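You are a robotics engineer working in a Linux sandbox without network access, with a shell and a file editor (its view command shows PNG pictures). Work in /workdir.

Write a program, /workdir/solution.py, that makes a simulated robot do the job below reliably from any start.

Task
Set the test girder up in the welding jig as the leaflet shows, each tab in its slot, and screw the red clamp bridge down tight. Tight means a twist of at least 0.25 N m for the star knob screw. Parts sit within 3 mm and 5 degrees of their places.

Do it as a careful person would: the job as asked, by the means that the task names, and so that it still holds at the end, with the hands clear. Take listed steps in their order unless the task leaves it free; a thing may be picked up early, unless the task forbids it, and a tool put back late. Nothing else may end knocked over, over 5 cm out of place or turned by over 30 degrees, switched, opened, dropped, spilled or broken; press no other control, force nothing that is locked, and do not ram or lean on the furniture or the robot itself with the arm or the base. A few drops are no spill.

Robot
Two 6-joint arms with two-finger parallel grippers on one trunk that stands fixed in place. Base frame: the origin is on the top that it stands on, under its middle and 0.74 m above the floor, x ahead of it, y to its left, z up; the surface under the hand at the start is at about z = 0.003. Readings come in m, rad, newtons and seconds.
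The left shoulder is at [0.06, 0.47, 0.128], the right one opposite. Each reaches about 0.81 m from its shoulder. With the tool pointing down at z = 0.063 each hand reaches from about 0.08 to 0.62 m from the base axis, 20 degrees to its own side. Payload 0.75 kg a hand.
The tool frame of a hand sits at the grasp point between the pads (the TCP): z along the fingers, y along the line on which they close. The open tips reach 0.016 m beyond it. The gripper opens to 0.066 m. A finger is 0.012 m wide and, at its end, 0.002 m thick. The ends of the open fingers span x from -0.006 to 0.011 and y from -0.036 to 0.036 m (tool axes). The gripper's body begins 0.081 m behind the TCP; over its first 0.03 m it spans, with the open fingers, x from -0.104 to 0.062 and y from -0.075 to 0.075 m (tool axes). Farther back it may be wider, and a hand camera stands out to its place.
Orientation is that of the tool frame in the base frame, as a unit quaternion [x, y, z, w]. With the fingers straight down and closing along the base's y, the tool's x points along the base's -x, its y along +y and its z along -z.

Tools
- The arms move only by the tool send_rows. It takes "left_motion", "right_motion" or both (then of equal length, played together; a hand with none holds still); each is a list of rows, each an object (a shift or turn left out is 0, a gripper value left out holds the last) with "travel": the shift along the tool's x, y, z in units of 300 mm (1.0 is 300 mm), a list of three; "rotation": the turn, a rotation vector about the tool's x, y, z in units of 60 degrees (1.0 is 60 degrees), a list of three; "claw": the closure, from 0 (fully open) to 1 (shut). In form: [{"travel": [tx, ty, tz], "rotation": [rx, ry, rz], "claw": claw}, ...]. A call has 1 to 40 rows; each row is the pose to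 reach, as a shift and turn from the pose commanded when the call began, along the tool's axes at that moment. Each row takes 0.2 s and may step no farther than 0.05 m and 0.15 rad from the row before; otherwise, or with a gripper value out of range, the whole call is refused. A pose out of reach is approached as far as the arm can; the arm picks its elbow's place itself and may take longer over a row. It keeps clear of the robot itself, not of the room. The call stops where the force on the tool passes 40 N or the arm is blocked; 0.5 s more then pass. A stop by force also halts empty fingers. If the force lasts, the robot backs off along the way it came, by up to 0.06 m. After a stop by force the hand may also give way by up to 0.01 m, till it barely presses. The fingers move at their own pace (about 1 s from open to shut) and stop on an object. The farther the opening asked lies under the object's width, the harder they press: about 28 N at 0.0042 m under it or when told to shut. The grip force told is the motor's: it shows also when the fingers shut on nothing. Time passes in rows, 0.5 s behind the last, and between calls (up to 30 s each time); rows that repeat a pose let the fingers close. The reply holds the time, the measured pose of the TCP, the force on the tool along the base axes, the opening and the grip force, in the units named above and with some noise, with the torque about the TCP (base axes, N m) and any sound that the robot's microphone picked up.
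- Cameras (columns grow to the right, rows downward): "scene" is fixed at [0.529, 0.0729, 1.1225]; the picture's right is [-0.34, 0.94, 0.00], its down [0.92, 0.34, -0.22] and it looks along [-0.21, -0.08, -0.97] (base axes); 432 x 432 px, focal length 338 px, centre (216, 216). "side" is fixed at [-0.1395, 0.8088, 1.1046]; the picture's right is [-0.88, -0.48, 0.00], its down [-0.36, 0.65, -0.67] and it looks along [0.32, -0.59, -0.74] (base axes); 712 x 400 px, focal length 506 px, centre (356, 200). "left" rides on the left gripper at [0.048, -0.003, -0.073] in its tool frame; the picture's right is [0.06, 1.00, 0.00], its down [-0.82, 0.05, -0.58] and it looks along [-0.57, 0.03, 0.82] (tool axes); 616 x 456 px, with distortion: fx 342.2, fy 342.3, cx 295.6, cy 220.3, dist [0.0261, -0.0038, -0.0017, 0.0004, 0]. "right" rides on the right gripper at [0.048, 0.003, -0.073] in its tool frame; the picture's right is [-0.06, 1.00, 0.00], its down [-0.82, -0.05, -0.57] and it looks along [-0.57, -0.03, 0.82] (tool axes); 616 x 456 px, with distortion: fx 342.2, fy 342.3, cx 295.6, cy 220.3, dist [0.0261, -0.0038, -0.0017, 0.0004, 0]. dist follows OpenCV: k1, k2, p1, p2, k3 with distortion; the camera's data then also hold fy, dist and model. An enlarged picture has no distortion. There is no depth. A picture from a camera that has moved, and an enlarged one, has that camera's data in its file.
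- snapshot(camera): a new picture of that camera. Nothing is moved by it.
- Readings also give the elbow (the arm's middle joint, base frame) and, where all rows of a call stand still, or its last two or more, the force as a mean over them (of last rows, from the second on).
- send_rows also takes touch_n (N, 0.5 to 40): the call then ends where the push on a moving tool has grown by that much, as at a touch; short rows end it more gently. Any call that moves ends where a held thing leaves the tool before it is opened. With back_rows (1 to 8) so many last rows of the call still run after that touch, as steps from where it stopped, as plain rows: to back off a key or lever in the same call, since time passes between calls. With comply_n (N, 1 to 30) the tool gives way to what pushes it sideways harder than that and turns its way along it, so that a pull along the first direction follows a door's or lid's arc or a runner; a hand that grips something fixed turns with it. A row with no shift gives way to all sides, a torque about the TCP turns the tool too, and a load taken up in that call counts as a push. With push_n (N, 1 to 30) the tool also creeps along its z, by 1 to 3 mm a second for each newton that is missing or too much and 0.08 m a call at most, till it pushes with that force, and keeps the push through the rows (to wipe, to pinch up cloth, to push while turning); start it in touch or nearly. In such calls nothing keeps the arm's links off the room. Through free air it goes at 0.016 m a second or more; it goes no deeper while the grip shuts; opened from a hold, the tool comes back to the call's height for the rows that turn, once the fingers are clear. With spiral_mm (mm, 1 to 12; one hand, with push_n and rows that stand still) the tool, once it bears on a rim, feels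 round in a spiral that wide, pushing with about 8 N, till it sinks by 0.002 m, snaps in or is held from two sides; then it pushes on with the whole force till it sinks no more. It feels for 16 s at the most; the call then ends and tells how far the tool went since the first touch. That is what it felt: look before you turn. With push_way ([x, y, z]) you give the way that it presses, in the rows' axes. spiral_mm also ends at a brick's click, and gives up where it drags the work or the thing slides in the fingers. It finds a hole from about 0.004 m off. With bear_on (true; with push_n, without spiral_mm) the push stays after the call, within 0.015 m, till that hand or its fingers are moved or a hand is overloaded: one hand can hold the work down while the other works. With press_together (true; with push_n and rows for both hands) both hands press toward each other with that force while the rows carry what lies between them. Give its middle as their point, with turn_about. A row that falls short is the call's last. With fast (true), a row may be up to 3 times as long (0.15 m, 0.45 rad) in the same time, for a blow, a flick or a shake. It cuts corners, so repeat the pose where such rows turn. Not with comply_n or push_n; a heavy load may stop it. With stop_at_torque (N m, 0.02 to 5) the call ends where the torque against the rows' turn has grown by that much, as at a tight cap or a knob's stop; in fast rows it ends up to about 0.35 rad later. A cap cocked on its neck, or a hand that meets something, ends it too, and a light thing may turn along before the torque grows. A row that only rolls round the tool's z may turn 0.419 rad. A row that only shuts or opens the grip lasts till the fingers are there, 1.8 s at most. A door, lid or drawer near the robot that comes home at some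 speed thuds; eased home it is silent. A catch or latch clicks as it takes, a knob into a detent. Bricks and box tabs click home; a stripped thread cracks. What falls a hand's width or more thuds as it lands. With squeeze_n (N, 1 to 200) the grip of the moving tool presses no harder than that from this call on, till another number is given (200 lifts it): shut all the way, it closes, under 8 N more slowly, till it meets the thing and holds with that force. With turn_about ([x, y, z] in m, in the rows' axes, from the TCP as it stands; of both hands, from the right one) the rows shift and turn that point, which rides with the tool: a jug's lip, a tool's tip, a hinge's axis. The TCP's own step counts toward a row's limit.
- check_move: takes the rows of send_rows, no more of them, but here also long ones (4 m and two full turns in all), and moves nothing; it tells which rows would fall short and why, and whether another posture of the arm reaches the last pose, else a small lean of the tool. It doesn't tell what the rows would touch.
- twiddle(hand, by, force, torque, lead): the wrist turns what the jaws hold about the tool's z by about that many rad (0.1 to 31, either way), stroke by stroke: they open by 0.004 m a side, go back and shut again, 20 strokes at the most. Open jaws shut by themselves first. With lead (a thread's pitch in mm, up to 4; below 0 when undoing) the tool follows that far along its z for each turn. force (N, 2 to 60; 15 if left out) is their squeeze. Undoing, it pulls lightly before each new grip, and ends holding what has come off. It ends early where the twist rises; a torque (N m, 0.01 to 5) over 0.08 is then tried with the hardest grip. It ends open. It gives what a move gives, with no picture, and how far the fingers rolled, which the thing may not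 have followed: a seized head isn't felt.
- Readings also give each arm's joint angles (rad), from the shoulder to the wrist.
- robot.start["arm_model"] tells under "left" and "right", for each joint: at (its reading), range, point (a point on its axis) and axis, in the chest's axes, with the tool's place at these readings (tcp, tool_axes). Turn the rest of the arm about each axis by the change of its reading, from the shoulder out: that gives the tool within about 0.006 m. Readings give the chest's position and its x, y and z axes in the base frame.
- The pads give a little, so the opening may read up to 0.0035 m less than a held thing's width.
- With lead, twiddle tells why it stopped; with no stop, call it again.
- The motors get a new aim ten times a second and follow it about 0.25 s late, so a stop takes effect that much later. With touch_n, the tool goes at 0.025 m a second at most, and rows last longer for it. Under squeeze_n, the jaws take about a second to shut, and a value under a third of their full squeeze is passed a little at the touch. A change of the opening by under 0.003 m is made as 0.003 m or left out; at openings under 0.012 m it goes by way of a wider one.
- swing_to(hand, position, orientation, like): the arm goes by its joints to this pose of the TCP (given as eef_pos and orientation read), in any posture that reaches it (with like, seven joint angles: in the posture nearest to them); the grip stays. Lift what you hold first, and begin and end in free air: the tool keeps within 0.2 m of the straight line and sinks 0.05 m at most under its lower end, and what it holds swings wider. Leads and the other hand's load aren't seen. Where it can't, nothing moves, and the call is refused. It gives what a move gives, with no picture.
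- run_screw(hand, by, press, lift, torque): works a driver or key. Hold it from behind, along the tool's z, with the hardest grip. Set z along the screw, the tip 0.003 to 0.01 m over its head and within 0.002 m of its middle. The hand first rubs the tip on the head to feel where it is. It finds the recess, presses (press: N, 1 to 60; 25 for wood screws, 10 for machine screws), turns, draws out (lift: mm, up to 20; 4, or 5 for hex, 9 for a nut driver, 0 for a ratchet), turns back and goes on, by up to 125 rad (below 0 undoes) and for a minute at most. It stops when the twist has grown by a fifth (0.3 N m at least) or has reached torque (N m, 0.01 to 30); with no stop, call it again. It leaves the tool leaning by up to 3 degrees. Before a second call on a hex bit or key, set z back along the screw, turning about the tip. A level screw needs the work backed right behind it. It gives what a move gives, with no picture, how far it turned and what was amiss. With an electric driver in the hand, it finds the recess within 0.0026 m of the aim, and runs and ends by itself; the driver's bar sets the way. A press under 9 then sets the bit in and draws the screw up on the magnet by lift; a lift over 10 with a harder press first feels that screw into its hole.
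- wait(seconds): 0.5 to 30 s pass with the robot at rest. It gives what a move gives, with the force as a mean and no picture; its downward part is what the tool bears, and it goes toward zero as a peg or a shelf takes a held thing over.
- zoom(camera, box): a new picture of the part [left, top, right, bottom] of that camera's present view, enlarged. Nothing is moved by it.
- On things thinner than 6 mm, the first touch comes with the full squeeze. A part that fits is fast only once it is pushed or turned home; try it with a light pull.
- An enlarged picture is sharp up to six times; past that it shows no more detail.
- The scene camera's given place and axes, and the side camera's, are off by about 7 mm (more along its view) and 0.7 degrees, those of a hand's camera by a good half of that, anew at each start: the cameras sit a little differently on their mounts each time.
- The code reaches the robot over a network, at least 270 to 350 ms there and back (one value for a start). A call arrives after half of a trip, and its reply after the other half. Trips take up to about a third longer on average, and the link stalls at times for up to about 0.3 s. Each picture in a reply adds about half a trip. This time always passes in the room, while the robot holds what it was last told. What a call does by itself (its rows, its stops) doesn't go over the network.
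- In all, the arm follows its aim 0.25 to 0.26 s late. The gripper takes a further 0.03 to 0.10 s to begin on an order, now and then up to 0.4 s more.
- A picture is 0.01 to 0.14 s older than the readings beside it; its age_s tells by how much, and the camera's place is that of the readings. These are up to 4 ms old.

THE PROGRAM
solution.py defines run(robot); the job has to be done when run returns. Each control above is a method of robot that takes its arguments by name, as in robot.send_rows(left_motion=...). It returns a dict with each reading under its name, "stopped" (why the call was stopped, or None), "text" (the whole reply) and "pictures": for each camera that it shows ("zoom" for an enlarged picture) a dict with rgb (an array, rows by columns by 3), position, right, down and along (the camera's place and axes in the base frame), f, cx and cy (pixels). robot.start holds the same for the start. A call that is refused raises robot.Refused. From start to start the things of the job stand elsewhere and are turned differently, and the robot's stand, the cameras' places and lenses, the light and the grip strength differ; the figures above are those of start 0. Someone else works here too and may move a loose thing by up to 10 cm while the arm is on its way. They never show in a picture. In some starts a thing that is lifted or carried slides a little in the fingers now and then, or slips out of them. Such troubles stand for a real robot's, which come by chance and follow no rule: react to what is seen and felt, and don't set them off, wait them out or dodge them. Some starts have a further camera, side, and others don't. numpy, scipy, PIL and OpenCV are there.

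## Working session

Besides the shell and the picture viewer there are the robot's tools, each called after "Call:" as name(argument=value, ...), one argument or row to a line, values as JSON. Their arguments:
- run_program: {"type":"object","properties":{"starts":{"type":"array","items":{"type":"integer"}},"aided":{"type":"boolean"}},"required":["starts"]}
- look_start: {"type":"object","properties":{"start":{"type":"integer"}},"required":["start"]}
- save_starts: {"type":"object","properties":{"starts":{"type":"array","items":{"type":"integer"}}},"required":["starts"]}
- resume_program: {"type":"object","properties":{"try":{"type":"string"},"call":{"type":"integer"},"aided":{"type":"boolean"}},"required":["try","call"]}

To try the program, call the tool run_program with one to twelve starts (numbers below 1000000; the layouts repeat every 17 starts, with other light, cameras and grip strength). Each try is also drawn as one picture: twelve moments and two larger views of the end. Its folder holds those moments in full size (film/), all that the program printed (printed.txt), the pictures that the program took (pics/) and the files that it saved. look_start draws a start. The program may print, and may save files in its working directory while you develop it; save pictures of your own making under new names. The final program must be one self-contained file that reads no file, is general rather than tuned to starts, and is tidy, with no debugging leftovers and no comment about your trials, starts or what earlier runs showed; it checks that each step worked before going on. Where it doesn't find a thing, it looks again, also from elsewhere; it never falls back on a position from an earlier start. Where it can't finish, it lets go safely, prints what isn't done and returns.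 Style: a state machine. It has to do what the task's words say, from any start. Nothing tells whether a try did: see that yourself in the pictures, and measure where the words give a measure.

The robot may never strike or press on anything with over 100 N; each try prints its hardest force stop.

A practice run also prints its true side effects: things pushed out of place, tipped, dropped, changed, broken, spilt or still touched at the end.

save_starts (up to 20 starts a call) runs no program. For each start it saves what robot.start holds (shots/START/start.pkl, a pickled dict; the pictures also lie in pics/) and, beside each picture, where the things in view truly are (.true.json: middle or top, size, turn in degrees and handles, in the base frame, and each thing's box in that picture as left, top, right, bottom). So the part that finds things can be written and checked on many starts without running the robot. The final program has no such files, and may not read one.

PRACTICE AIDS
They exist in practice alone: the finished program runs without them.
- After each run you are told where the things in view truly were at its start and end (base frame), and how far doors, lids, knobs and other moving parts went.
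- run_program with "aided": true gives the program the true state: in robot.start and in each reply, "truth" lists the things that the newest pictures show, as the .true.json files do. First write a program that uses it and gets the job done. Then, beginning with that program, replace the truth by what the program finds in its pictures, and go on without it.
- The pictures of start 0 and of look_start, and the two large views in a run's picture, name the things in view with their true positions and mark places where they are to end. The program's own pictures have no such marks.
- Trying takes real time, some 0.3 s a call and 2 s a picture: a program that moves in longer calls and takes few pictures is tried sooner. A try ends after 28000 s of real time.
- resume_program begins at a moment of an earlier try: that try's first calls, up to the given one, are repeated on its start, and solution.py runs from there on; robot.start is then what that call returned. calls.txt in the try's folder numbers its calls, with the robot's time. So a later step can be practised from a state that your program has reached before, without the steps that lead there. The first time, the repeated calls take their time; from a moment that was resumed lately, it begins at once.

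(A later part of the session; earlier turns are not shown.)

```bash
cd /workdir; cat src/f_world.py
```

```text
from e_arm import *  # dev

# ---------------------------------------------------------------- what is known of the table

NEEDED = {DISC: 6, STUD: 1, BOTTOM_FLANGE: 1, WEB: 1, STIFFENER: 4, END_PLATE: 2, TOP_FLANGE: 1, BRIDGE: 1, SCREW: 2}
TABLE, TABLE_RADIUS, TABLE_SIDE = np.array([0.3, 0.0, 0.0]), 0.85, 0.62
UPRIGHT_PLATES = (WEB, STIFFENER, END_PLATE)
LIKELY_JOINTLY, LIKELY, SURE = 0.33, 0.4, 0.56
SCREW_STANDS = 103
HUNT = False  # dev


class Part(Body):
    """A part with the covariance of its pose; `seat` is its place in the jig once it sits there.

    It is `doubtful` as long as it has only been made out poorly, or in an odd pose.
    """

    def __init__(self, kind, at, cov):
        super().__init__(kind.shape, at, kind.name)
        self.kind, self.cov, self.seat, self.failures, self.doubtful = kind, cov, None, [], False

    @property
    def spot(self):
        return apply(self.pose, self.kind.spot)

    def twin_near(self, at):
        return self.kind.twin_near(self.pose, at)

    def spinless(self, cov):
        """A covariance without the turn that leaves a round part as it is, but for that of its lobes."""
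        axis = np.r_[0, 0, 0, self.pose[:3, 2]] * self.kind.round
        keep = np.eye(6) - np.outer(axis, axis)
        return keep @ cov @ keep + np.outer(axis, axis) * (self.kind.spin / 2) ** 2

    def loose(self, shift, turn):
        return self.spinless(spread(shift, turn))

    def near(self, cov, odds=0):
        """A guess at its pose: a pose, a covariance about the spot and the logarithm of the odds against it."""
        return self.pose, cov, odds

    def wobble(self, at, lean=0.0):
        """The covariance, about the spot, of the play that the part has in its seat."""
        lean = lean or (0.8 if self.kind in UPRIGHT_PLATES else 0.1)
        play = spread((0.6, 0.6, 0.15), (lean, lean / 3, 0.4), at[:3, :3])
        return self.spinless(repivot(play, at[:3, 3], apply(at, self.kind.spot)))

    def stands(self, at):
        """Guesses at how it stands in a seat: squarely, or, for a plate, tipped to either side."""
        tips = [at @ pose(turn=tipped(X, lean)) for lean in (-10, 10) if self.kind in UPRIGHT_PLATES]
        return [(at, self.wobble(at), 0)] + [(tip, self.wobble(tip, 2.5), 6) for tip in tips]

    @property
    def leans(self):
        return bool(self.seat) and angle(self.pose[:3, 2], Z) > 1 * DEG


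class Gate:
    """A shift from a seat at which a part is lined up to within `play`; a seated part may `guide` it."""

    def __init__(self, shift, play, guide=None):
        self.shift, self.play, self.guide = np.array(shift, float) * MM, play * MM, guide


class Seat:
    """A place for a part on a body, or on the table, with the gates on the way in."""

    def __init__(self, kind, on, local, gates=(), cost=0.0):
        self.kind, self.on, self.local, self.gates, self.cost = kind, on, local, gates, cost

    @property
    def pose(self):
        return self.local if self.on is None else self.on.pose @ self.local


OVER_HOLE, OVER_SLOT = Gate((0, 0, 25), 0.8), Gate((0, 0, 10), 0.6, BOTTOM_FLANGE)


def leaflet_steps(jig):
    """The seats of each step of the leaflet."""
    return [[Seat(DISC, jig, at(*hole), [OVER_HOLE]) for hole in DISC_HOLES],
            [Seat(STUD, jig, at(*STUD_HOLE), [OVER_HOLE])],
            [Seat(BOTTOM_FLANGE, jig, at(), [Gate((0, 0, 20), 1.2)])],
            [Seat(WEB, jig, at(z=6, turn=ALONG), [OVER_SLOT])],
            [Seat(STIFFENER, jig, at(x, y, 6), [Gate((x, 0, 14), 4), Gate((x / 4, 0, 11), 1.5, BOTTOM_FLANGE),
                                                Gate((x / 40, 0, 10), 0.6, BOTTOM_FLANGE)])
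             for x, y, *_ in STIFFENER_SLOTS],
            [Seat(END_PLATE, jig, at(x, y, 6), [Gate((0, y / 18, 24), 2.5), OVER_SLOT]) for x, y, *_ in END_SLOTS],
            [Seat(TOP_FLANGE, jig, at(z=66), [Gate((0, 0, 10), 0.6, WEB)])],
            [Seat(BRIDGE, jig, at(), [Gate((0, 0, 11), 0.7, TOP_FLANGE)])],
            [Seat(SCREW, jig, at(x, y, 94), [Gate((0, 0, 93), 0.8, BRIDGE), Gate((0, 0, 7), 0.8)]) for x, y in INSERTS]]


def slid_to(level, at):
    """A level pose, shifted and turned in its plane to come nearest to another one."""
    return nudged(level, gap(level, at) * (1, 1, 0, 0, 0, 1))


def along_ray(eye, point, size):
    ray = np.r_[unit(point - eye) * size * MM, 0, 0, 0]
    return np.outer(ray, ray)


def levelled(at, eye, middle, height):
    """A fixture's pose slid along the line of sight through its middle to the height, and set level."""
    point = apply(at, middle)
    point = eye + (point - eye) * (height + middle[2] - eye[2]) / (point[2] - eye[2])
    return yawed(point, math.atan2(at[1, 0], at[0, 0])) @ pose(-middle)


class World:
    """The fixtures and the parts. The jig fixes the frame: it is taken to stand level where it was first seen."""

    def __init__(self, feet):
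        self.pole = Body(POLE, np.eye(4))
        self.stand = [self.pole] + feet
        self.jig = self.rack = self.block = self.leaflet = None
        self.parts, self.steps = [], []

    @property
    def fixtures(self):
        return [body for body in (self.jig, self.rack, self.block) if body]

    def bodies(self, *without):
        known = self.fixtures + [self.leaflet] * bool(self.leaflet) + self.stand + self.parts
        return [body for body in known if body not in without]

    def missing(self, kind):
        return NEEDED[kind] - sum(part.kind is kind for part in self.parts)

    def find_jig(self, view):
        pairs = ring_pairs(view)
        if pairs:
            model, seen = (p[:, :2] @ (1, 1j) for p in (pairs[0], view.on_level(pairs[1], JIG_TOP)))
            turn = np.angle(np.vdot(model - model.mean(), seen - seen.mean()))
            place = seen.mean() - np.exp(1j * turn) * model.mean()
            self.jig = Body(JIG, yawed((place.real, place.imag, JIG_TOP), turn), "jig")
            self.steps = leaflet_steps(self.jig)

    def anchor(self, view, fixture):
        """Correct a view's pose and covariance by a fixture and what sits in it; returns whether that worked."""
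        bodies = [fixture] + [p for p in self.parts if p.seat and p.kind is not SCREW and fixture is self.jig]
        doubt = view.doubt_at(fixture.middle)
        fit = align([view], bodies, self.bodies(*bodies), fixture.middle, doubt)
        if fit.amount < 12 or fit.support < 0.3:
            return False
        view.pose = fit.unmoved(view.pose)
        view.cov = repivot(np.linalg.inv(0.75 * np.linalg.inv(doubt) + 0.25 * np.linalg.inv(fit.cov)), fit.pivot, view.eye)
        return True

    def track(self, views, part, *guesses, slack=(), least=0.38):
        """Fit a part to views from the likeliest of some guesses.

        Returns the fit; False where the views do not bear the part out, and None where they show too little of it.
        """
        others = self.bodies(part)
        taken = [explained(view, others) for view in views]
        guesses = [(at @ spin, cov, odds + 2 * bool(spin[0, 1])) for at, cov, odds in guesses for spin in part.kind.spins]
        fits = [(align(views, [Body(part.shape, at)], others, apply(at, part.kind.spot), cov, taken, slack), at, odds)
                for at, cov, odds in guesses]
        if fits[0][0].extent < 12:
            return None
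        fit, at, _ = max(fits, key=lambda entry: entry[0].merit - entry[2])
        if fit.support < least:
            return False
        part.pose, part.cov = fit.moved(at), fit.cov + part.loose(0.15, 0.3)
        if len(views) == 1:
            part.cov += along_ray(views[0].eye, part.spot, 8 * norm(part.spot - views[0].eye))
        return fit

    def check_seated(self, views, *kinds):
        """Measure how the seated parts of some kinds lie within their play, and whether a plate has tipped.

        The views' poses are corrected by them.
        """
        for part in [part for kind in kinds for part in self.seated(kind)]:
            square = blend(part.seat.pose, slid_to(part.seat.pose, part.pose), 0.8)
            guesses = [part.near(part.wobble(part.pose, 2.5))] * part.leans + part.stands(square)
            fit = self.track(views, part, *guesses, slack=[view.slack(part.spot) for view in views])
            if fit and angle(part.pose[:3, 2], Z) < 4 * DEG:
                part.pose = slid_to(square, part.pose)
                for view, slip, doubt in zip(views, fit.slips, fit.doubts):
                    view.pose = nudged(view.pose, -slip, fit.pivot)
                    view.cov = repivot(doubt, fit.pivot, view.eye)

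    def find_fixtures(self, view):
        self.block = self.block or self.find_fixture(view, BLOCK, "block", (-110, -40, 26), WOOD, 0.25)
        self.leaflet = self.leaflet or self.find_fixture(view, LEAFLET, "leaflet", (9, -90, 16), BLACK, 0.3, 1.0)
        if not self.rack:
            self.rack = self.find_fixture(view, RACK, "rack", (50, 100, 10), WOOD, 0.15)
            self.parts += [Part(kind, self.rack.pose @ place, None) for kind, place in RACK_PLACES if self.rack]

    def find_missing(self, view, centre=TABLE, radius=TABLE_RADIUS):
        for kind in (BRIDGE, STUD, DISC, SCREW, BOTTOM_FLANGE, TOP_FLANGE, WEB, END_PLATE, STIFFENER):
            if self.missing(kind) and (self.rack or kind.shape.paint != PLAIN):
                self.parts += self.find([view], kind, centre, radius)

    def find_fixture(self, view, shape, name, spot, paint, least, swing=math.pi):
        spot, others = np.array(spot) * MM, self.bodies()
        rests, best = [(yawed((0, 0, 0), -swing) @ pose(-spot * (1, 1, 0)), 2 * swing)], (least, None)
        for guess in hunt(view, shape, spot, rests, TABLE, TABLE_RADIUS, others, paint, most=6):
            body = Body(shape, guess)
            cov = spread((4, 4, 1), (0.5, 0.5, 2)) + along_ray(view.eye, body.middle, 6)
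            fit = align([view], [body], others, body.middle, cov)
            body = Body(shape, levelled(fit.moved(guess), view.eye, spot, 0), name)
            if fit.support > best[0] and fit.amount > 25 and room([body], self.fixtures, 0) > -5 * MM:
                best = (fit.support, body)
        return best[1]

    def sockets(self, kind):
        """The poses of a part that stands in a hole."""
        jig = [self.jig.pose @ at(*hole) for hole in JIG_HOLES]
        block = [[self.block.pose @ at(*hole) for hole in holes] if self.block else []
                 for holes in (BLOCK_HOLES, SCREW_HOLES)]
        if kind not in (DISC, STUD, SCREW):
            return [self.rack.pose @ place for owner, place in RACK_PLACES if owner is kind and self.rack]
        if kind is SCREW:
            return [hole @ at(z=SCREW_STANDS - hole[2, 3] / MM) for hole in block[1]] + [
                hole @ at(z=SCREW_STANDS - 30) for hole in jig]
        return jig + block[0]

    def berths(self, part, toward, least=20 * MM):
        """Free places where a part can wait on its way toward a point, the cheapest first."""
        kind, seats = part.kind, []
        if kind in (DISC, STUD):
            seats += [Seat(kind, self.jig, at(*hole), [OVER_HOLE]) for hole in JIG_HOLES]
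            seats += [Seat(kind, self.block, at(*hole), [OVER_HOLE]) for hole in BLOCK_HOLES if self.block]
        elif kind is SCREW and self.block:
            seats += [Seat(kind, self.block, at(x, y, SCREW_STANDS), [Gate((0, 0, 44), 0.8)]) for x, y, _ in SCREW_HOLES]
        elif kind is BRIDGE and self.block:
            seats += [Seat(kind, self.block, at(x, y, z, ALONG), cost=1.5) for x, z in ((-5, 46), (-170, 26))
                      for y in (-60, -90)]
        elif self.rack:
            seats += [Seat(kind, self.rack, place, [Gate((0, 0, 20), 0.6)]) for owner, place in RACK_PLACES if owner is kind]
        others = [other for other in self.parts if other is not part]
        seats = [seat for seat in seats if all(Body(kind.shape, seat.pose).distance(o, 5 * MM) > 4 * MM for o in others)]
        rng, obstacles, spots = np.random.default_rng(len(part.failures)), self.bodies(part), []
        rests = [rest for rest, _ in kind.rests if kind is BRIDGE or len(kind.rests) == 1 or rest[2, 2] < 0.9]
        for _ in range(600):
            place = (rng.uniform(0.1, 0.5), rng.uniform(-0.42, 0.42) * rng.choice((0.3, 1)), 0)
            spot = yawed(place, rng.uniform(0, 2 * math.pi)) @ rests[max(0, rng.integers(-2, len(rests)))]
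            if len(spots) < 60 and room([Body(kind.shape, shifted(spot, Z * 20 * MM))], obstacles, 19 * MM) > 18 * MM \
                    and all(Body(kind.shape, spot).distance(o, 19 * MM) > 18 * MM for o in obstacles):
                spots.append(Seat(kind, None, spot, cost=1.5 if spot[2, 2] > -0.9 else 6))
        for seat in seats + spots:
            seat.cost += norm(seat.pose[:3, 3] - toward) + norm(seat.pose[:3, 3] - part.place)
        return sorted((seat for seat in seats + spots if norm(seat.pose[:3, 3] - part.place) >= least),
                      key=lambda seat: seat.cost)

    def open_seats(self):
        """The empty seats of the leaflet's first step that is not done."""
        taken = [part.seat for part in self.parts]
        return next(filter(None, ([seat for seat in step if seat not in taken] for step in self.steps)), [])

    def seated(self, kind):
        return [part for part in self.parts if part.seat and part.kind is kind]

    def guided(self, seat, guide):
        """A seat's pose, moved as far as the seated part of the guiding kind is off its own seat."""
        for part in self.seated(guide):
            return slid_to(seat.pose, slid_to(part.seat.pose, part.pose) @ inv(part.seat.pose) @ seat.pose)
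        return seat.pose

    def claim(self, part):
        """Count a part as seated if it sits in an open seat; a plate may be tipped there."""
        for seat in self.open_seats():
            if seat.kind is part.kind and not part.seat:
                home = self.guided(seat, seat.gates[-1].guide)
                at = part.twin_near(home)
                step = gap(np.eye(4), inv(home) @ at)
                tipped_over = part.kind in UPRIGHT_PLATES and 4 * DEG < abs(step[3]) < 16 * DEG
                if norm(step[:2]) < 2.3 * MM and abs(step[2]) < 2.3 * MM and norm(step[3 + tipped_over:]) < 4.2 * DEG:
                    part.seat, part.pose = seat, at if tipped_over else slid_to(home, at)
        return bool(part.seat)

    def settle(self, part, eye):
        """Slide a part along the line of sight until it lies on whatever is under it."""
        ray = (eye - part.spot) / (eye[2] - part.spot[2])
        part.pose = shifted(part.pose, -ray * part.bottom)
        for _ in range(40):
            if room([part], self.fixtures, 0) > -3.5 * MM:
                break
            part.pose = shifted(part.pose, ray * 2 * MM)

    def guesses(self, view, kind, centre, radius, most):
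        """Poses that a part may have by one view, each with whether it would stand in a hole."""
        others, levels = self.bodies(), (0, 0.028) if view.near else (0,)
        lying = hunt(view, kind.shape, kind.spot, kind.rests, centre, radius, others, levels=levels, most=9 + 3 * most)
        leaning = hunt(view, kind.shape, kind.spot, kind.propped, centre, radius, others, levels=levels[-1:], most=8)
        guesses = [(guess, False) for guess in lying + leaning if abs(guess[1, 3] - self.jig.place[1]) < TABLE_SIDE]
        for socket in self.sockets(kind):
            colours = view.colours(view.project(apply(socket, kind.shape.filling)))
            if norm((socket[:3, 3] - centre)[:2]) < radius and view.shows(kind.shape.paint, colours).mean() > 0.35:
                guesses += [(socket @ spin, True) for spin in kind.spins]
        return guesses

    def find(self, views, kind, centre=TABLE, radius=TABLE_RADIUS, most=None):
        """Parts of a kind that some views show near a place and that are not known yet, the surest first."""
        others, most, several = self.bodies(), most or self.missing(kind), len(views) > 1
        taken, scored = [explained(view, others) for view in views], []

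        def lay(part, seen, shift, turn, depth=0):
            part.cov = part.loose(shift, turn) + along_ray(seen[0].eye, part.spot, depth)
            fit = align(seen, [part], others, part.spot, part.cov)
            part.pose = fit.moved(part.pose)
            return fit

        by_edges = several and kind.shape.paint == PLAIN
        for guess in slabs(views, taken, kind.shape, centre, radius) if by_edges else ():
            part = Part(kind, guess, None)
            lay(part, views, 1.5, 3)
            scored.append((credit(views, part, others, taken), part))
        for view in () if by_edges and not HUNT else views:
            for guess, standing in self.guesses(view, kind, centre, radius, most):
                part = Part(kind, guess, None)
                play = (2, 4 if kind is SCREW else 1) if standing else (3, (5, 5, 7), 10)
                fit = lay(part, [view], *play)
                if several and fit.support > 0.3:
                    lay(part, sorted(views, key=lambda each: each is not view), *(play if standing else (1, 6, 12)))
                usual = standing or (kind.shape.paint != PLAIN and np.allclose(guess[2, :3], kind.rests[0][0][2, :3]))
                merit = credit(views, part, others, taken) * (1 + 0.1 * usual - 0.02 * fit.strain * (not several))
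                part.doubtful = not several and (merit < SURE or not usual)
                if not standing and not view.near:
                    self.settle(part, view.eye)
                scored.append((merit, part))
        scored.sort(key=lambda entry: -entry[0])
        for (_, part), turn in itertools.product(scored[:4 * several], [np.eye(4), *kind.lookalikes]):
            part = Part(kind, part.pose @ turn, None)
            lay(part, views, 2, 4)
            scored.append((credit(views, part, others, taken), part))
        found = []
        for merit, part in sorted(scored, key=lambda entry: -entry[0]):
            if merit < (LIKELY_JOINTLY if several else LIKELY) or len(found) == most:
                break
            sight = unit(part.spot - views[0].eye)
            if all((several or norm(np.cross(sight, other.spot - views[0].eye)) > 16 * MM)
                   and part.distance(other, 0) > -5 * MM and norm(part.spot - other.spot) > 5 * MM
                   for other in found + self.parts):
                part.merit = merit  # dev
                found.append(part)
        return found

    def refind(self, views, part, *radii):
        """Look for a known part anew, farther and farther round where it was; returns whether it is found."""
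        self.parts.remove(part)
        found = next(filter(None, (self.find(views, part.kind, part.spot, radius, 1) for radius in radii)), None)
        self.parts.append(part)
        if found:
            part.pose, part.cov = found[0].pose, found[0].cov
            self.follow(views, part, part.near(part.cov))
        return bool(found)

    def review(self, view, part):
        """Find a part again in a near view, and correct its neighbours; returns whether it is there."""
        resting = spread((2, 2, 0.7), (1.5, 1.5, 3))
        for other in self.parts:
            if other is not part and not other.seat and other.distance(part, 0.08) < 0.08:
                self.follow([view], other, other.near(resting if other.shape.paint == PLAIN else other.loose(2, 3)))
        if part.shape.paint == PLAIN:
            return self.follow([view], part, part.near(resting), part.near(part.loose(3, 4), 5))
        return self.refind([view], part, 0.03, 0.15)

    def follow(self, views, part, *guesses):
        """Track a loose part; where it lies on the bare table, that tells how far off it is."""
        seen = self.track(views, part, *guesses)
        if seen and abs(part.bottom) < 7 * MM and all(part.distance(body, 3 * MM) == 3 * MM for body in self.fixtures):
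            self.settle(part, views[0].eye)
        return seen
```

```bash
cd /workdir; cat src/d_vision.py
```

```text
from c_models import *  # dev

# ---------------------------------------------------------------- pictures


def tint(paint, rgb):
    """How strongly colours show a paint; only differences and thresholds have a meaning."""
    r, g, b = np.moveaxis(np.asarray(rgb, np.float32), -1, 0)
    top = np.maximum(np.maximum(r, g), b) + 20
    if paint == YELLOW:
        return (np.minimum(r, g) - b) / top
    if paint == GREEN:
        return (g - np.maximum(r, b)) / top * 1.5
    if paint == RED:
        return (r - np.maximum(g, b)) / top
    if paint == WOOD:
        return (r - b) / top
    return -0.4 * np.log(top)


def bearing(vectors):
    return np.arctan2(vectors[..., 1], vectors[..., 0])


def contrast(change):
    grey = change.mean(-1, keepdims=True)
    return np.sqrt(grey[..., 0] ** 2 + 3 * ((change - grey) ** 2).mean(-1))


class View:
    """One picture with its camera; `pose` is the best guess of where that camera was, `cov` its covariance."""

    def __init__(self, picture):
        self.rgb = picture["rgb"].astype(np.float32)
        self.height, self.width = self.rgb.shape[:2]
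        self.focal = np.array([picture["f"], picture.get("fy", picture["f"])])
        self.centre = np.array([picture["cx"], picture["cy"]]) - 0.5
        self.dist = np.array(picture.get("dist", np.zeros(5)), float)
        self.given = pose(picture["position"], axes_from(picture["down"], picture["along"]))
        self.pose, self.cov = self.given, None
        self.smooth = cv2.GaussianBlur(self.rgb, (0, 0), 0.6)
        self.dark = np.percentile(tint(BLACK, self.smooth[::4, ::4]), 25) + 0.3
        self.grain = float(np.median(contrast(np.diff(self.smooth[::4, ::2], axis=1)))) / 2
        self.blind = []

    @property
    def eye(self):
        return self.pose[:3, 3]

    @property
    def near(self):
        return self.eye[2] < 0.6

    def doubt_at(self, point):
        """The covariance that the doubt about the camera's pose gives to a thing at a point."""
        return repivot(self.cov, self.eye, point)

    def slack(self, point):
        return self.doubt_at(point) + spread(0.25, 0.1)

    def project(self, points):
        p = apply(inv(self.pose), points)
        depth = p[..., 2]
        x, y = np.moveaxis(np.clip(p[..., :2] / np.maximum(depth, 1e-4)[..., None], -2, 2), -1, 0)
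        k1, k2, p1, p2, k3 = self.dist
        r2 = x * x + y * y
        gain = 1 + r2 * (k1 + r2 * (k2 + r2 * k3))
        bent = np.stack([x * gain + 2 * p1 * x * y + p2 * (r2 + 2 * x * x),
                         y * gain + p1 * (r2 + 2 * y * y) + 2 * p2 * x * y], -1)
        return np.where(depth[..., None] > 0.01, bent * self.focal + self.centre, -1e4)

    def rays(self, pixels):
        flat = (np.reshape(pixels, (-1, 1, 2)) - self.centre) / self.focal
        flat = cv2.undistortPoints(flat.astype(float), np.eye(3), self.dist)[:, 0]
        return np.column_stack([flat, np.ones(len(flat))]) @ self.pose[:3, :3].T

    def on_level(self, pixels, z):
        rays = self.rays(pixels)
        return self.eye + rays * ((z - self.eye[2]) / np.minimum(rays[:, 2], -1e-3))[:, None]

    def inside(self, pixels, border=3):
        return ((pixels > border) & (pixels < (self.width - 1 - border, self.height - 1 - border))).all(-1)

    def colours(self, pixels):
        if not pixels.size:
            return np.zeros((0, 3))
        grid = np.atleast_2d(pixels[..., 0]).astype(np.float32), np.atleast_2d(pixels[..., 1]).astype(np.float32)
        out = cv2.remap(self.smooth, *grid, cv2.INTER_LINEAR, borderMode=cv2.BORDER_REPLICATE)
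        return out.reshape(pixels.shape[:-1] + (3,))

    def shows(self, paint, rgb):
        """Which of these colours of the picture may be the paint."""
        return tint(paint, rgb) > {PLAIN: -np.inf, YELLOW: 0.33, GREEN: 0.15, BLACK: self.dark}.get(paint, 0.245)

    def sees(self, points, others=()):
        """Which points are in the picture and not hidden."""
        seen = self.inside(self.project(points))
        for bodies, grown in ((self.blind, 1.5 * MM), (others, -0.25 * MM)):
            for body in bodies:
                seen[seen] = ~body.hides(self.eye, points[seen], grown)
        return seen


def mosaic(whole, tiles, factor):
    """One sharp view from a picture and enlarged parts of it."""
    lens = np.array([[whole["f"], 0, whole["cx"]], [0, whole.get("fy", whole["f"]), whole["cy"]], [0, 0, 1]])
    flat = cv2.undistort(whole["rgb"], lens, np.array(whole.get("dist", np.zeros(5)), float))
    rgb = cv2.resize(flat, None, fx=factor, fy=factor, interpolation=cv2.INTER_CUBIC).astype(np.float32)
    for tile in tiles:
        scale = whole["f"] * factor / tile["f"]
        shift = np.array([whole["cx"], whole["cy"]]) * factor - 0.5 - (np.array([tile["cx"], tile["cy"]]) - 0.5) * scale
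        layers = np.dstack([tile["rgb"], np.ones(tile["rgb"].shape[:2])]).astype(np.float32)
        layers = cv2.warpAffine(layers, np.column_stack([np.eye(2) * scale, shift]), rgb.shape[1::-1])
        covered = layers[..., 3] > 0.9
        patch = layers[covered][:, :3] / layers[covered][:, 3:]
        rgb[covered] = patch * np.median((rgb[covered][::7] + 1) / (patch[::7] + 1), axis=0)
    return View(dict(whole, rgb=rgb, f=lens[0, 0] * factor, fy=lens[1, 1] * factor, cx=whole["cx"] * factor,
                     cy=whole["cy"] * factor, dist=np.zeros(5)))


def edge_rows(view, bodies):
    """Edge samples that face the camera: point, tangent, inward, paint, weight, pitch."""
    rows = []
    for body in bodies:
        s = body.shape.outline(apply(inv(body.pose), view.eye))
        turn = body.pose[:3, :3].T
        rows.append(np.column_stack([apply(body.pose, s[:, :3]), s[:, 3:6] @ turn, s[:, 6:9] @ turn, s[:, 9:]]))
    return np.vstack(rows)


def drawn(view, rows):
    """Where edge samples lie in a picture, their inward normals there, their weights and their lengths."""
    pixels, ahead, within = view.project(rows[:, :3] + np.stack([0 * rows[:, 3:6], rows[:, 3:6], rows[:, 6:9]]) * 1e-5)
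    along = (ahead - pixels) / 1e-5
    normal = units(along)[:, ::-1] * (1, -1)
    normal *= np.where(((within - pixels) * normal).sum(1) < 0, -1, 1)[:, None]
    length = np.linalg.norm(along, axis=1) * rows[:, 11]
    return pixels, normal, rows[:, 10] * np.clip(length, 0.3, 6) / 6, length


class Edges:
    """The visible edge samples of some bodies, and the pictures' steps of colour near each of them."""

    def __init__(self, views, bodies, others, moves=None):
        parts = []
        for number, view in enumerate(views):
            moved = [Body(body.shape, moves[number] @ body.pose) for body in bodies] if moves else list(bodies)
            rows = edge_rows(view, moved)
            rows = rows[view.sees(rows[:, :3], moved + list(others))]
            pixels, normal, weight, length = drawn(view, rows)
            pull = ((view.project(rows[:, :3] + np.eye(3)[:, None] * 1e-5) - pixels) * normal).sum(2).T / 1e-5
            parts.append((rows, pixels, normal, weight, length, pull, np.full(len(rows), number)))
        rows, self.pixels, self.normal, self.weight, self.length, self.pull, self.source = map(np.concatenate, zip(*parts))
        self.views, self.points, self.paint = views, rows[:, :3], rows[:, 9]

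    def slopes(self, pivot):
        """How far each sample moves across its edge, in pixels, for a nudge about the pivot."""
        return np.hstack([self.pull, np.cross(self.points - pivot, self.pull)])

    def search(self, reach, taken=()):
        """Find the strongest steps within `reach` pixels: their offsets and how well each suits its edge.

        Steps count little where they lie along the edges of other things, as a view's map in `taken` has them.
        """
        steps = np.arange(-reach - 3, reach + 3.01, 0.5 if reach < 8 else 1.0)
        stride = steps[1] - steps[0]
        line = self.pixels[:, None] + steps[:, None] * self.normal[:, None]
        apart = np.clip(self.length / 3, 0.75, 2)[:, None, None]
        along = self.normal[:, None, ::-1] * (1, -1) * apart
        strips, inside = np.zeros((5, *line.shape[:2], 3), np.float32), np.zeros(line.shape[:2], bool)
        grain = np.zeros((len(line), 1))
        for number in set(self.source):
            rows, view = self.source == number, self.views[number]
            strips[:, rows] = [view.colours(line[rows] + k * along[rows]) for k in range(-2, 3)]
            inside[rows], grain[rows] = view.inside(line[rows], 1), view.grain
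        profile = strips.mean(0)
        k = round(1 / stride)
        across = contrast(np.roll(profile, -k, 1) - np.roll(profile, k, 1)) / 2
        lengthwise = contrast(np.tensordot(np.arange(-2, 3) / 10, strips, 1) / apart)
        before, after = np.roll(across, 1, 1), np.roll(across, -1, 1)
        level = 0.4 + 0.9 * grain + 0.018 * profile.mean(2)
        clean = np.maximum(across - 1.5 * lengthwise, 0) ** 2
        quality = clean / (clean + level ** 2) * (0.7 + 0.3 * clean / (clean + 16 * level ** 2))
        quality *= (across >= before) & (across > after) & (np.abs(steps) <= reach) & inside
        for paint in set(self.paint) - {PLAIN}:
            rows = self.paint == paint
            shade = tint(paint, profile[rows])
            rise = np.roll(shade, -2 * k, 1) - np.roll(shade, 2 * k, 1)
            quality[rows] *= np.clip(0.1 + rise / 0.15, 0.1, 1)
        for number, ways in enumerate(taken):
            rows = self.source == number
            cells = np.rint(line[rows]).astype(int).clip(0, np.array(ways.shape[::-1]) - 1)
            along = np.abs(np.sin(ways[cells[..., 1], cells[..., 0]] - bearing(self.normal[rows])[:, None])) < 0.3
            quality[rows] *= np.where(along, 0.35, 1)
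        best = np.argsort(-quality, axis=1)[:, :4 + reach // 5]
        fine = 0.5 * (before - after) / np.minimum(before - 2 * across + after, -1e-6)
        self.offset = np.take_along_axis(steps + np.clip(fine, -0.5, 0.5) * stride, best, 1)
        self.quality = np.take_along_axis(quality, best, 1)

    def match(self, moved, blur):
        """For samples moved across their edges: how well each is borne out, and the offset it is drawn to."""
        fit = self.quality * np.exp(-0.5 * ((self.offset - moved[:, None]) / blur) ** 2)
        best = fit.argmax(1)[:, None]
        return np.take_along_axis(fit, best, 1)[:, 0], np.take_along_axis(self.offset, best, 1)[:, 0]

    def table(self, rows, reach, blur):
        grid = np.arange(-reach, reach + 1)
        fit = self.quality[rows, :, None] * np.exp(-0.5 * ((self.offset[rows, :, None] - grid) / blur) ** 2)
        return np.pad(fit.max(1) * self.weight[rows, None], ((0, 0), (1, 1))).astype(np.float32)


class Fit:
    """The nudge about `pivot` that lays some bodies on pictures, and its covariance.

    Of the `extent` of edges in sight an `amount` is borne out, which is its `support`; `merit` is a log-likelihood.
    For each view, `slips` has the nudge by which it sees the bodies off from there, and `doubts` how sure that is.
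    """

    def __init__(self, pivot, cov):
        self.pivot, self.cov, self.step = pivot, cov, np.zeros(6)
        self.slips = self.doubts = ()
        self.support = self.amount = self.extent = self.strain = 0.0
        self.merit = -math.inf

    def moved(self, at):
        return nudged(at, self.step, self.pivot)

    def unmoved(self, at):
        return inv(self.moved(np.eye(4))) @ at


def spread(shift, turn, axes=np.eye(3)):
    """A covariance of nudges from standard deviations in mm and degrees along the given axes."""
    both = np.kron(np.eye(2), axes)
    return both @ np.diag(np.r_[np.ones(3) * shift * MM, np.ones(3) * turn * DEG] ** 2) @ both.T


def repivot(cov, old, new):
    carry = np.eye(6)
    carry[:3, 3:] = np.cross(np.eye(3), new - old).T
    return carry @ cov @ carry.T


def align(views, bodies, others, pivot, cov, taken=(), slack=()):
    """Nudge the bodies, as one and within the covariance, until their edges lie on those of the views.

    The last views may be out by nudges of their own, whose covariances are in `slack`.
    """
    fit = Fit(pivot, cov)
    root, *roots = [np.linalg.cholesky(each + np.eye(6) * 1e-14) for each in (cov, *slack)]
    sights = np.zeros((len(views), 6, 6 + 6 * len(roots)))
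    sights[:, :, :6] = root
    for k, each in enumerate(roots):
        sights[k - len(roots), :, 6 + 6 * k:12 + 6 * k] = each
    guess, reach = np.zeros(sights.shape[2]), 0
    for stage, blurs in enumerate([(2.5, 2, 1.5, 1.2, 1), (1.5, 1.2, 1, 1), (1.5, 1.2, 1, 1), (1, 0.8, 0.8, 0.8)]):
        if stage == 1 and reach < 6:
            continue
        edges = Edges(views, bodies, others, [nudged(np.eye(4), step, pivot) for step in sights @ guess])
        if len(edges.points) < 8:
            return Fit(pivot, cov)
        slopes = np.einsum("ij,ijk->ik", edges.slopes(pivot + fit.step[:3]), sights[edges.source])
        reach = (int(np.clip(2.7 * np.percentile(np.linalg.norm(slopes, axis=1), 80), 4, 40)), reach, 5, 3)[stage]
        edges.search(reach, taken)
        starts = (scattered_starts(edges, slopes, reach) if stage == 0 else
                  sliding_starts(edges, slopes, guess, reach) if stage == 1 else [guess])
        _, guess, firmness, borne = max((refine(edges, slopes, guess, s, blurs) for s in starts), key=lambda t: t[0])
        fit.step = root @ guess[:6]
    doubt = np.linalg.inv(firmness)
    fit.cov = root @ doubt[:6, :6] @ root.T
    fit.slips, fit.doubts = sights @ guess - fit.step, sights @ doubt @ sights.transpose(0, 2, 1)
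    fit.amount, fit.extent = float(edges.weight @ borne), float(edges.weight.sum())
    fit.support, fit.strain = fit.amount / fit.extent, norm(guess)
    fit.merit = 2 * (fit.amount - 0.3 * fit.extent) - (guess @ guess + np.linalg.slogdet(firmness)[1]) / 2
    return fit


def promising(edges, slopes, base, pool, reach, blur, most):
    """The best few of a pool of nudges that differ from each other; nudges are in standard deviations."""
    rows = np.random.default_rng(0).permutation(len(slopes))[:350]
    moved = (pool - base).astype(np.float32) @ slopes[rows].T.astype(np.float32)
    cells = np.clip(np.rint(moved).astype(int) + reach + 1, 0, 2 * reach + 2)
    score = edges.table(rows, reach, blur)[np.arange(len(rows)), cells].sum(1) * len(slopes) / len(rows)
    kept = []
    for i in np.argsort((pool ** 2).sum(1) / 2 - score)[:200]:
        if len(kept) < most and (np.abs(cells[kept] - cells[i]).mean(1) > 0.7 * blur).all():
            kept.append(i)
    return pool[kept]


def scattered_starts(edges, slopes, reach):
    rng, size = np.random.default_rng(0), slopes.shape[1]
    pool = np.vstack([np.zeros(size), rng.normal(size=(300 if reach < 7 else 2500, size))])
    for blur, width, most in ((max(1.5, reach / 7), 0.3, 25), (max(1.3, reach / 14), 0.12, 12)):
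        pool = promising(edges, slopes, 0, pool, reach, blur, most)
        pool = np.vstack([pool, np.repeat(pool, 40, 0) + rng.normal(size=(40 * len(pool), size)) * width])
    return promising(edges, slopes, 0, pool, reach, 1.3, 6)
< truncated lines 298-333 >
...REA)
        self.rgb = cv2.GaussianBlur(small, (0, 0), 0.6)

    def cells(self, pixels):
        return np.rint((pixels + 0.5) * self.shrink - 0.5).astype(int)

    def layers(self, paint):
        if paint == PLAIN:
            down, right = np.gradient(self.rgb, axis=(0, 1))
            strongest = (down ** 2 + right ** 2).argmax(2)[..., None]
            down, right = (np.take_along_axis(part, strongest, 2)[..., 0] for part in (down, right))
            level = 2.5 + 0.04 * self.rgb.mean(2)
        else:
            down, right = np.gradient(tint(paint, self.rgb))
            level = 0.04
        size = np.hypot(down, right) + 1e-9
        strength = size ** 2 / (size ** 2 + level ** 2) * 255
        out = []
        for way in np.arange(16) * math.pi / 8:
            facing = (right * math.cos(way) + down * math.sin(way)) / size
            layer = (strength * (facing if paint == PLAIN else np.maximum(facing, 0)) ** 8).astype(np.uint8)
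            out.append(np.pad(cv2.GaussianBlur(layer, (0, 0), 0.7), self.RIM))
        return out


@functools.cache
def sketch(shape, way):
    """Some of the edge samples that a shape shows toward a direction."""
    eye = shape.middle + unit(way) * max(0.5, 6 * shape.radius)
    rows = shape.outline(eye)
    rows = np.vstack([rows[~shape.hides(eye, rows[:, :3])], np.zeros(12)])
    return rows[np.linspace(0, len(rows) - 1, 80).astype(int)]


def sketches(view, shape, poses):
    """The sketches of a shape at many poses, as rows in the base frame."""
    turns, places = poses[:, :3, :3], poses[:, None, :3, 3]
    ways = np.rint(units(((view.eye - places) @ turns)[:, 0] - shape.middle) * 12)
    rows = np.array([sketch(shape, tuple(way)) for way in ways.tolist()])
    points, tangents, inward = (rows[..., i:i + 3] @ turns.transpose(0, 2, 1) for i in (0, 3, 6))
    return np.concatenate([points + places, tangents, inward, rows[..., 9:]], -1)


def hunt(view, shape, spot, rests, centre, radius, others, paint=None, levels=(0.0,), most=12):
    """The likeliest poses of a shape that lies within the radius of a place, the best first."""
    step = float(np.clip(shape.radius / 38, 2 * MM, 4.5 * MM))
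    distance = norm(view.eye - centre)
    chart = Chart(view, distance / view.focal[0] / step)
    paints = sorted(set(shape.samples[:, 15]) | {PLAIN} | {flank[4] for flank in shape.flanks})
    maps = np.array([chart.layers(p) for p in paints])
    strides = np.array(maps.strides)
    allowed = cv2.dilate(view.shows(shape.paint if paint is None else paint, chart.rgb).astype(np.uint8), np.ones((3, 3)))
    pixels = (np.argwhere(allowed)[:, ::-1] + 0.5) / chart.shrink - 0.5
    found = []
    for (rest, period), level in itertools.product(rests if len(pixels) else (), levels):
        places = view.on_level(pixels, level + apply(rest, spot)[2])
        places = places[(np.linalg.norm((places - centre)[:, :2], axis=1) < radius) & (np.abs(places[:, 0] - 0.33) < 0.45)]
        places = places[view.sees(places, others)]
        hull = apply(rest, shape.hull)
        stride = min(20 * DEG, 3.5 * step / np.linalg.norm(hull[:, :2], axis=1).max())
        turned = np.array([yawed(Z * level, yaw) @ rest for yaw in np.arange(0, max(period, 1e-3), stride)])
        side = distance * min(1 / 9, 3 * step / np.ptp(hull[:, 2]))
        patches = np.unique(np.floor(places[:, :2] / side), axis=0, return_inverse=True)[1].ravel()
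        for patch in range(patches.max() + 1 if len(places) else 0):
            group = places[patches == patch]
            middle = group.mean(0)
            poses = pose(middle * (1, 1, 0)) @ turned
            rows = sketches(view, shape, poses).reshape(-1, 12)
            where, normal, weight, _ = drawn(view, rows)
            reach = np.rint((where - view.project(middle)) * chart.shrink).clip(1 - chart.RIM, chart.RIM - 1)
            way = np.rint(bearing(normal) * 8 / math.pi) % 16
            offsets = np.column_stack([np.searchsorted(paints, rows[:, 9]), way, reach[:, ::-1]]) @ strides
            cells = (chart.cells(view.project(group)) + chart.RIM) @ strides[:1:-1]
            borne = maps.ravel()[cells[:, None] + offsets.astype(int).reshape(len(poses), 1, -1)]
            score = overall(borne, weight.reshape(len(poses), -1), rows[:, 9].reshape(len(poses), -1)) / 255
            for _ in range(2):
                leader = score.max(0).argmax()
                for k in np.argsort(-score.max(1))[:8]:
                    found.append((score[k].max(), shifted(poses[k], group[score[k].argmax()] - middle)))
                score[:, np.linalg.norm(group - group[leader], axis=1) < 25 * MM] = 0
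    kept = []
    for score, guess in sorted(found, key=lambda entry: -entry[0]):
        if len(kept) == most or score < 0.05:
            break
        place = apply(guess, spot)
        near = [k for k in kept if norm((apply(k, spot) - place)[:2]) < max(20 * MM, shape.radius / 5)]
        if len(near) < 3 and all(np.abs(k[:3, :3] - guess[:3, :3]).max() > 0.3 for k in near):
            kept.append(guess)
    return kept


def explained(view, bodies):
    """A map with the bearings of the known bodies' edges on their pixels, and no number elsewhere."""
    ways = np.full((view.height, view.width), np.nan, np.float32)
    edges = Edges([view], [body for body in bodies if len(body.shape.samples)], [])
    along = edges.normal[:, ::-1] * (1, -1) * edges.length[:, None] / 2
    for a, b, way in zip(*np.rint([edges.pixels - along, edges.pixels + along]).astype(int), bearing(edges.normal)):
        cv2.line(ways, a, b, way, 3)
    return ways


def credit(views, body, others, taken):
    """How well all views bear a body out, from 0 to 1, by its colour and by edges that are not taken by others."""
    tallies = []
    for view, ways in zip(views, taken):
        edges = Edges([view], [body], others)
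        if len(edges.points) >= 8:
            edges.search(3)
            borne = edges.match(np.zeros(len(edges.points)), 1.2)[0]
            weight = edges.weight * np.where(np.isnan(ways[tuple(np.rint(edges.pixels).astype(int).T[::-1])]), 1, 0.1)
            share = weight.sum() / drawn(view, edge_rows(view, [body]))[2].sum()
            doubled = np.exp(2j * bearing(edges.normal))
            crosswise = weight * ((doubled / (weight @ doubled)).real < 0)
            filling = apply(body.pose, body.shape.filling)
            painted = view.shows(body.shape.paint, view.colours(view.project(filling[view.sees(filling, others)])))
            tallies.append((share, share * math.log(overall(borne[None], weight, edges.paint)[0]),
                            crosswise @ borne, crosswise.sum(), painted.sum(), painted.size))
    if not tallies:
        return 0.0
    share, logarithm, crosswise, all_crosswise, painted, all_painted = np.sum(tallies, axis=0)
    merit = math.exp(logarithm / share) * min(1.0, share / (0.45 * min(2, len(views))))
    if body.shape.paint != PLAIN:
        return merit * min(1.0, painted / (0.6 * all_painted + 1e-9))
    return min(merit, 1.3 * crosswise / (all_crosswise + 1))


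class Strokes:
    """The edges of a view that no known body explains: as a chart, and the straight ones as pairs of rays."""

    def __init__(self, view, taken, centre):
        self.view, self.chart = view, Chart(view, norm(view.eye - centre) / view.focal[0] / (2 * MM))
        self.layers, rim = np.array(self.chart.layers(PLAIN)[:8]) / np.float32(255), Chart.RIM
        for way, layer in enumerate(self.layers):
            known = cv2.dilate((np.abs(np.sin(taken - way * math.pi / 8)) < 0.45).astype(np.float32), np.ones((5, 5)))
            layer[rim:-rim, rim:-rim] *= 1 - 0.75 * cv2.resize(known, self.chart.rgb.shape[1::-1])
        shades = 16 * np.sqrt(view.smooth.mean(2)), 128 + 300 * tint(WOOD, view.smooth)
        found = [cv2.createLineSegmentDetector().detect(shade.clip(0, 255).astype(np.uint8))[0] for shade in shades]
        ends = np.vstack([[[0, 0], [1, 1]], *(each.reshape(-1, 2) for each in found if each is not None)]).reshape(-1, 2, 2)
        borne, length = self.along(ends)
        self.rays = view.rays(ends[np.argsort(-length * (borne - 0.2))[:100]]).reshape(-1, 2, 3)

    def along(self, ends):
        """How well lines between pairs of pixels are borne out, and their lengths."""
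        span = ends[..., 1, :] - ends[..., 0, :]
        cells = self.chart.cells(ends[..., :1, :] + span[..., None, :] * np.linspace(0.08, 0.92, 6)[:, None]) + Chart.RIM
        cells = cells.clip(0, np.array(self.layers.shape[:0:-1]) - 1)
        way = (np.rint(bearing(span) * 8 / math.pi).astype(int) + 4) % 8
        return self.layers[way[..., None], cells[..., 1], cells[..., 0]].mean(-1), np.linalg.norm(span, axis=-1)

    def cuts(self, other):
        """The ends of the lines in space in which each straight edge meets each one of another view."""
        normals = np.cross(other.rays[:, 0], other.rays[:, 1])
        depths = (normals @ (other.view.eye - self.view.eye))[:, None] / (np.einsum("ike,je->ijk", self.rays, normals) + 1e-12)
        return self.view.eye + depths[..., None] * self.rays[:, None]


def spars(strokes, centre, radius, longest):
    """Straight edges in space that several views bear out near a place, by their ends, the likeliest first."""
    found = []
    for first, second in itertools.combinations(strokes, 2):
        points = np.concatenate([first.cuts(second), second.cuts(first).swapaxes(0, 1)], 2).reshape(-1, 4, 3)
        points = points[((np.linalg.norm((points - centre)[..., :2], axis=2) < radius + longest / 2)
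                         & (np.abs(points[..., 2] - 0.07) < 0.075)).all(1)]
        way = units(points[:, 1] - points[:, 0])
        marks = np.sort(((points - points[:, :1]) * way[:, None]).sum(2).reshape(-1, 2, 2))
        shared, whole = marks[..., 1].min(1) - marks[..., 0].max(1), np.ptp(marks, axis=(1, 2))
        ends = points[:, :1] + np.column_stack([marks.min((1, 2)), marks.max((1, 2))])[..., None] * way[:, None]
        fair = (shared > np.maximum(8 * MM, 0.4 * whole)) & (whole < longest + 4 * MM)
        borne = np.prod([each.along(each.view.project(ends[fair]))[0] + 0.1 for each in strokes], axis=0)
        found += zip(borne * shared[fair] / np.sqrt(whole[fair]), ends[fair])
    kept = []
    for _, ends in sorted(found, key=lambda entry: -entry[0]):
        if len(kept) < 30 and all(min(np.abs(ends - k).max(), np.abs(ends[::-1] - k).max()) > 2 * MM for k in kept):
            kept.append(ends)
    return kept


def slabs(views, taken, shape, centre, radius):
    """The likeliest poses of a plate, however it lies, from those that lay one of its edges on a spar."""
    strokes = [Strokes(view, ways, centre) for view, ways in zip(views, taken)]
    middle, half = shape.corners[0].mean(0), np.ptp(shape.corners[0], axis=0) / 2
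    signs = np.array(list(itertools.product((-1, 1), repeat=3)))
    edges = np.array([(i, j) for i, j in itertools.combinations(range(8), 2) if (signs[i] != signs[j]).sum() == 1])
    faces = (signs[edges].sum(1) / 2)
    poses = []
    for (a, b), axis in itertools.product(spars(strokes, centre, radius, 2 * half.max()), range(3)):
        way, across = unit(b - a), np.delete(half, axis).max()
        if 2 * half[axis] > norm(b - a) - 4 * MM and across < 50 * MM:
            spins = Rotation.from_rotvec(np.outer(np.arange(0, 2 * math.pi, 1.4 * MM / across), way)).as_matrix()
            turns = spins @ turn_between(np.eye(3)[axis], way)
            for end, (corner, side) in itertools.product((a, b), ((axis + 1, 1), (axis + 1, -1))):
                sign = np.ones(3)
                sign[axis], sign[corner % 3] = -1 if end is a else 1, side
                poses.append(np.concatenate([turns, (end - turns @ (sign * half))[..., None]], 2))
    if not poses:
        return []
    poses, score = np.vstack(poses), 0
    corners = (signs * half) @ poses[..., :3].swapaxes(1, 2) + poses[:, None, :, 3]
    for each in strokes:
        eye = ((each.view.eye - poses[:, None, :, 3]) @ poses[..., :3])
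        borne, length = each.along(each.view.project(corners)[:, edges])
        score = score + ((borne - 0.2) * length.clip(0, 400) * (eye * faces > half).any(2)).sum(1)
    kept = []
    for i in np.argsort(-score)[:600]:
        if len(kept) < 8 and corners[i, :, 2].min() > -5 * MM and all(
                np.linalg.norm(corners[i, :, None] - corners[k], axis=2).min(1).max() > 6 * MM for k in kept):
            kept.append(i)
    return [np.vstack([poses[i], (0, 0, 0, 1)]) @ pose(-middle) for i in kept]


def ring_pairs(view, jig=None):
    """The jig's coloured rings in its own frame and their pixels, by their pattern; a rough pose narrows the search."""
    model = np.array(DISC_HOLES + INSERTS + [STUD_HOLE]) @ (1, 1j) * MM
    pixels, green = [], []
    for paint in (YELLOW, GREEN):
        outlines, _ = cv2.findContours(view.shows(paint, view.smooth).astype(np.uint8), cv2.RETR_EXTERNAL,
                                       cv2.CHAIN_APPROX_NONE)
        for outline in outlines:
            outline = outline[:, 0].astype(float)
            size = np.ptp(view.on_level(outline, JIG_TOP)[:, :2], axis=0)
            if size.min() > 11 * MM and size.max() < 36 * MM:
                pixels.append((outline.min(0) + outline.max(0)) / 2)
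                green.append(paint == GREEN)
    if len(pixels) < 5:
        return None
    pixels = np.array(pixels)
    seen = view.on_level(pixels, JIG_TOP)[:, :2] @ (1, 1j)
    unlike = np.array(green) != (np.arange(9) == 8)[:, None]
    best = (0, None)
    for a, b in itertools.combinations(range(9), 2):
        turn = (seen[None] - seen[:, None]) / (model[b] - model[a])
        fair = (np.abs(np.abs(turn) - 1) < (0.06 if jig is None else 0.25)) & ~unlike[a][:, None] & ~unlike[b]
        if jig is not None:
            fair &= np.abs(np.angle(turn / (jig[0, 0] + 1j * jig[1, 0]))) < 40 * DEG
        for i, j in np.argwhere(fair):
            miss = np.abs((seen[i] + turn[i, j] * (model - model[a]))[:, None] - seen) + unlike
            score = np.exp(-(miss.min(1) / ((5 if jig is None else 12) * MM)) ** 2)
            if score.sum() > best[0]:
                best = (score.sum(), score > 0.1, miss.argmin(1))
    if best[0] < 5:
        return None
    _, good, match = best
    return np.column_stack([model.real, model.imag, np.zeros(9)])[good], pixels[match[good]]


def fit_points(view, points, pixels, pivot, cov):
    """The nudge, within the covariance, that lays points on their pixels."""
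    fit = Fit(pivot, cov)

    def miss(step):
        return (view.project(apply(nudged(np.eye(4), step, pivot), points)) - pixels).ravel() / 1.5

    for _ in range(8):
        error = miss(fit.step)
        slopes = np.column_stack([(miss(fit.step + 1e-6 * axis) - error) / 1e-6 for axis in np.eye(6)])
        fit.cov = np.linalg.inv(np.linalg.inv(cov) + slopes.T @ slopes)
        fit.step = fit.cov @ slopes.T @ (slopes @ fit.step - error)
    return fit
```

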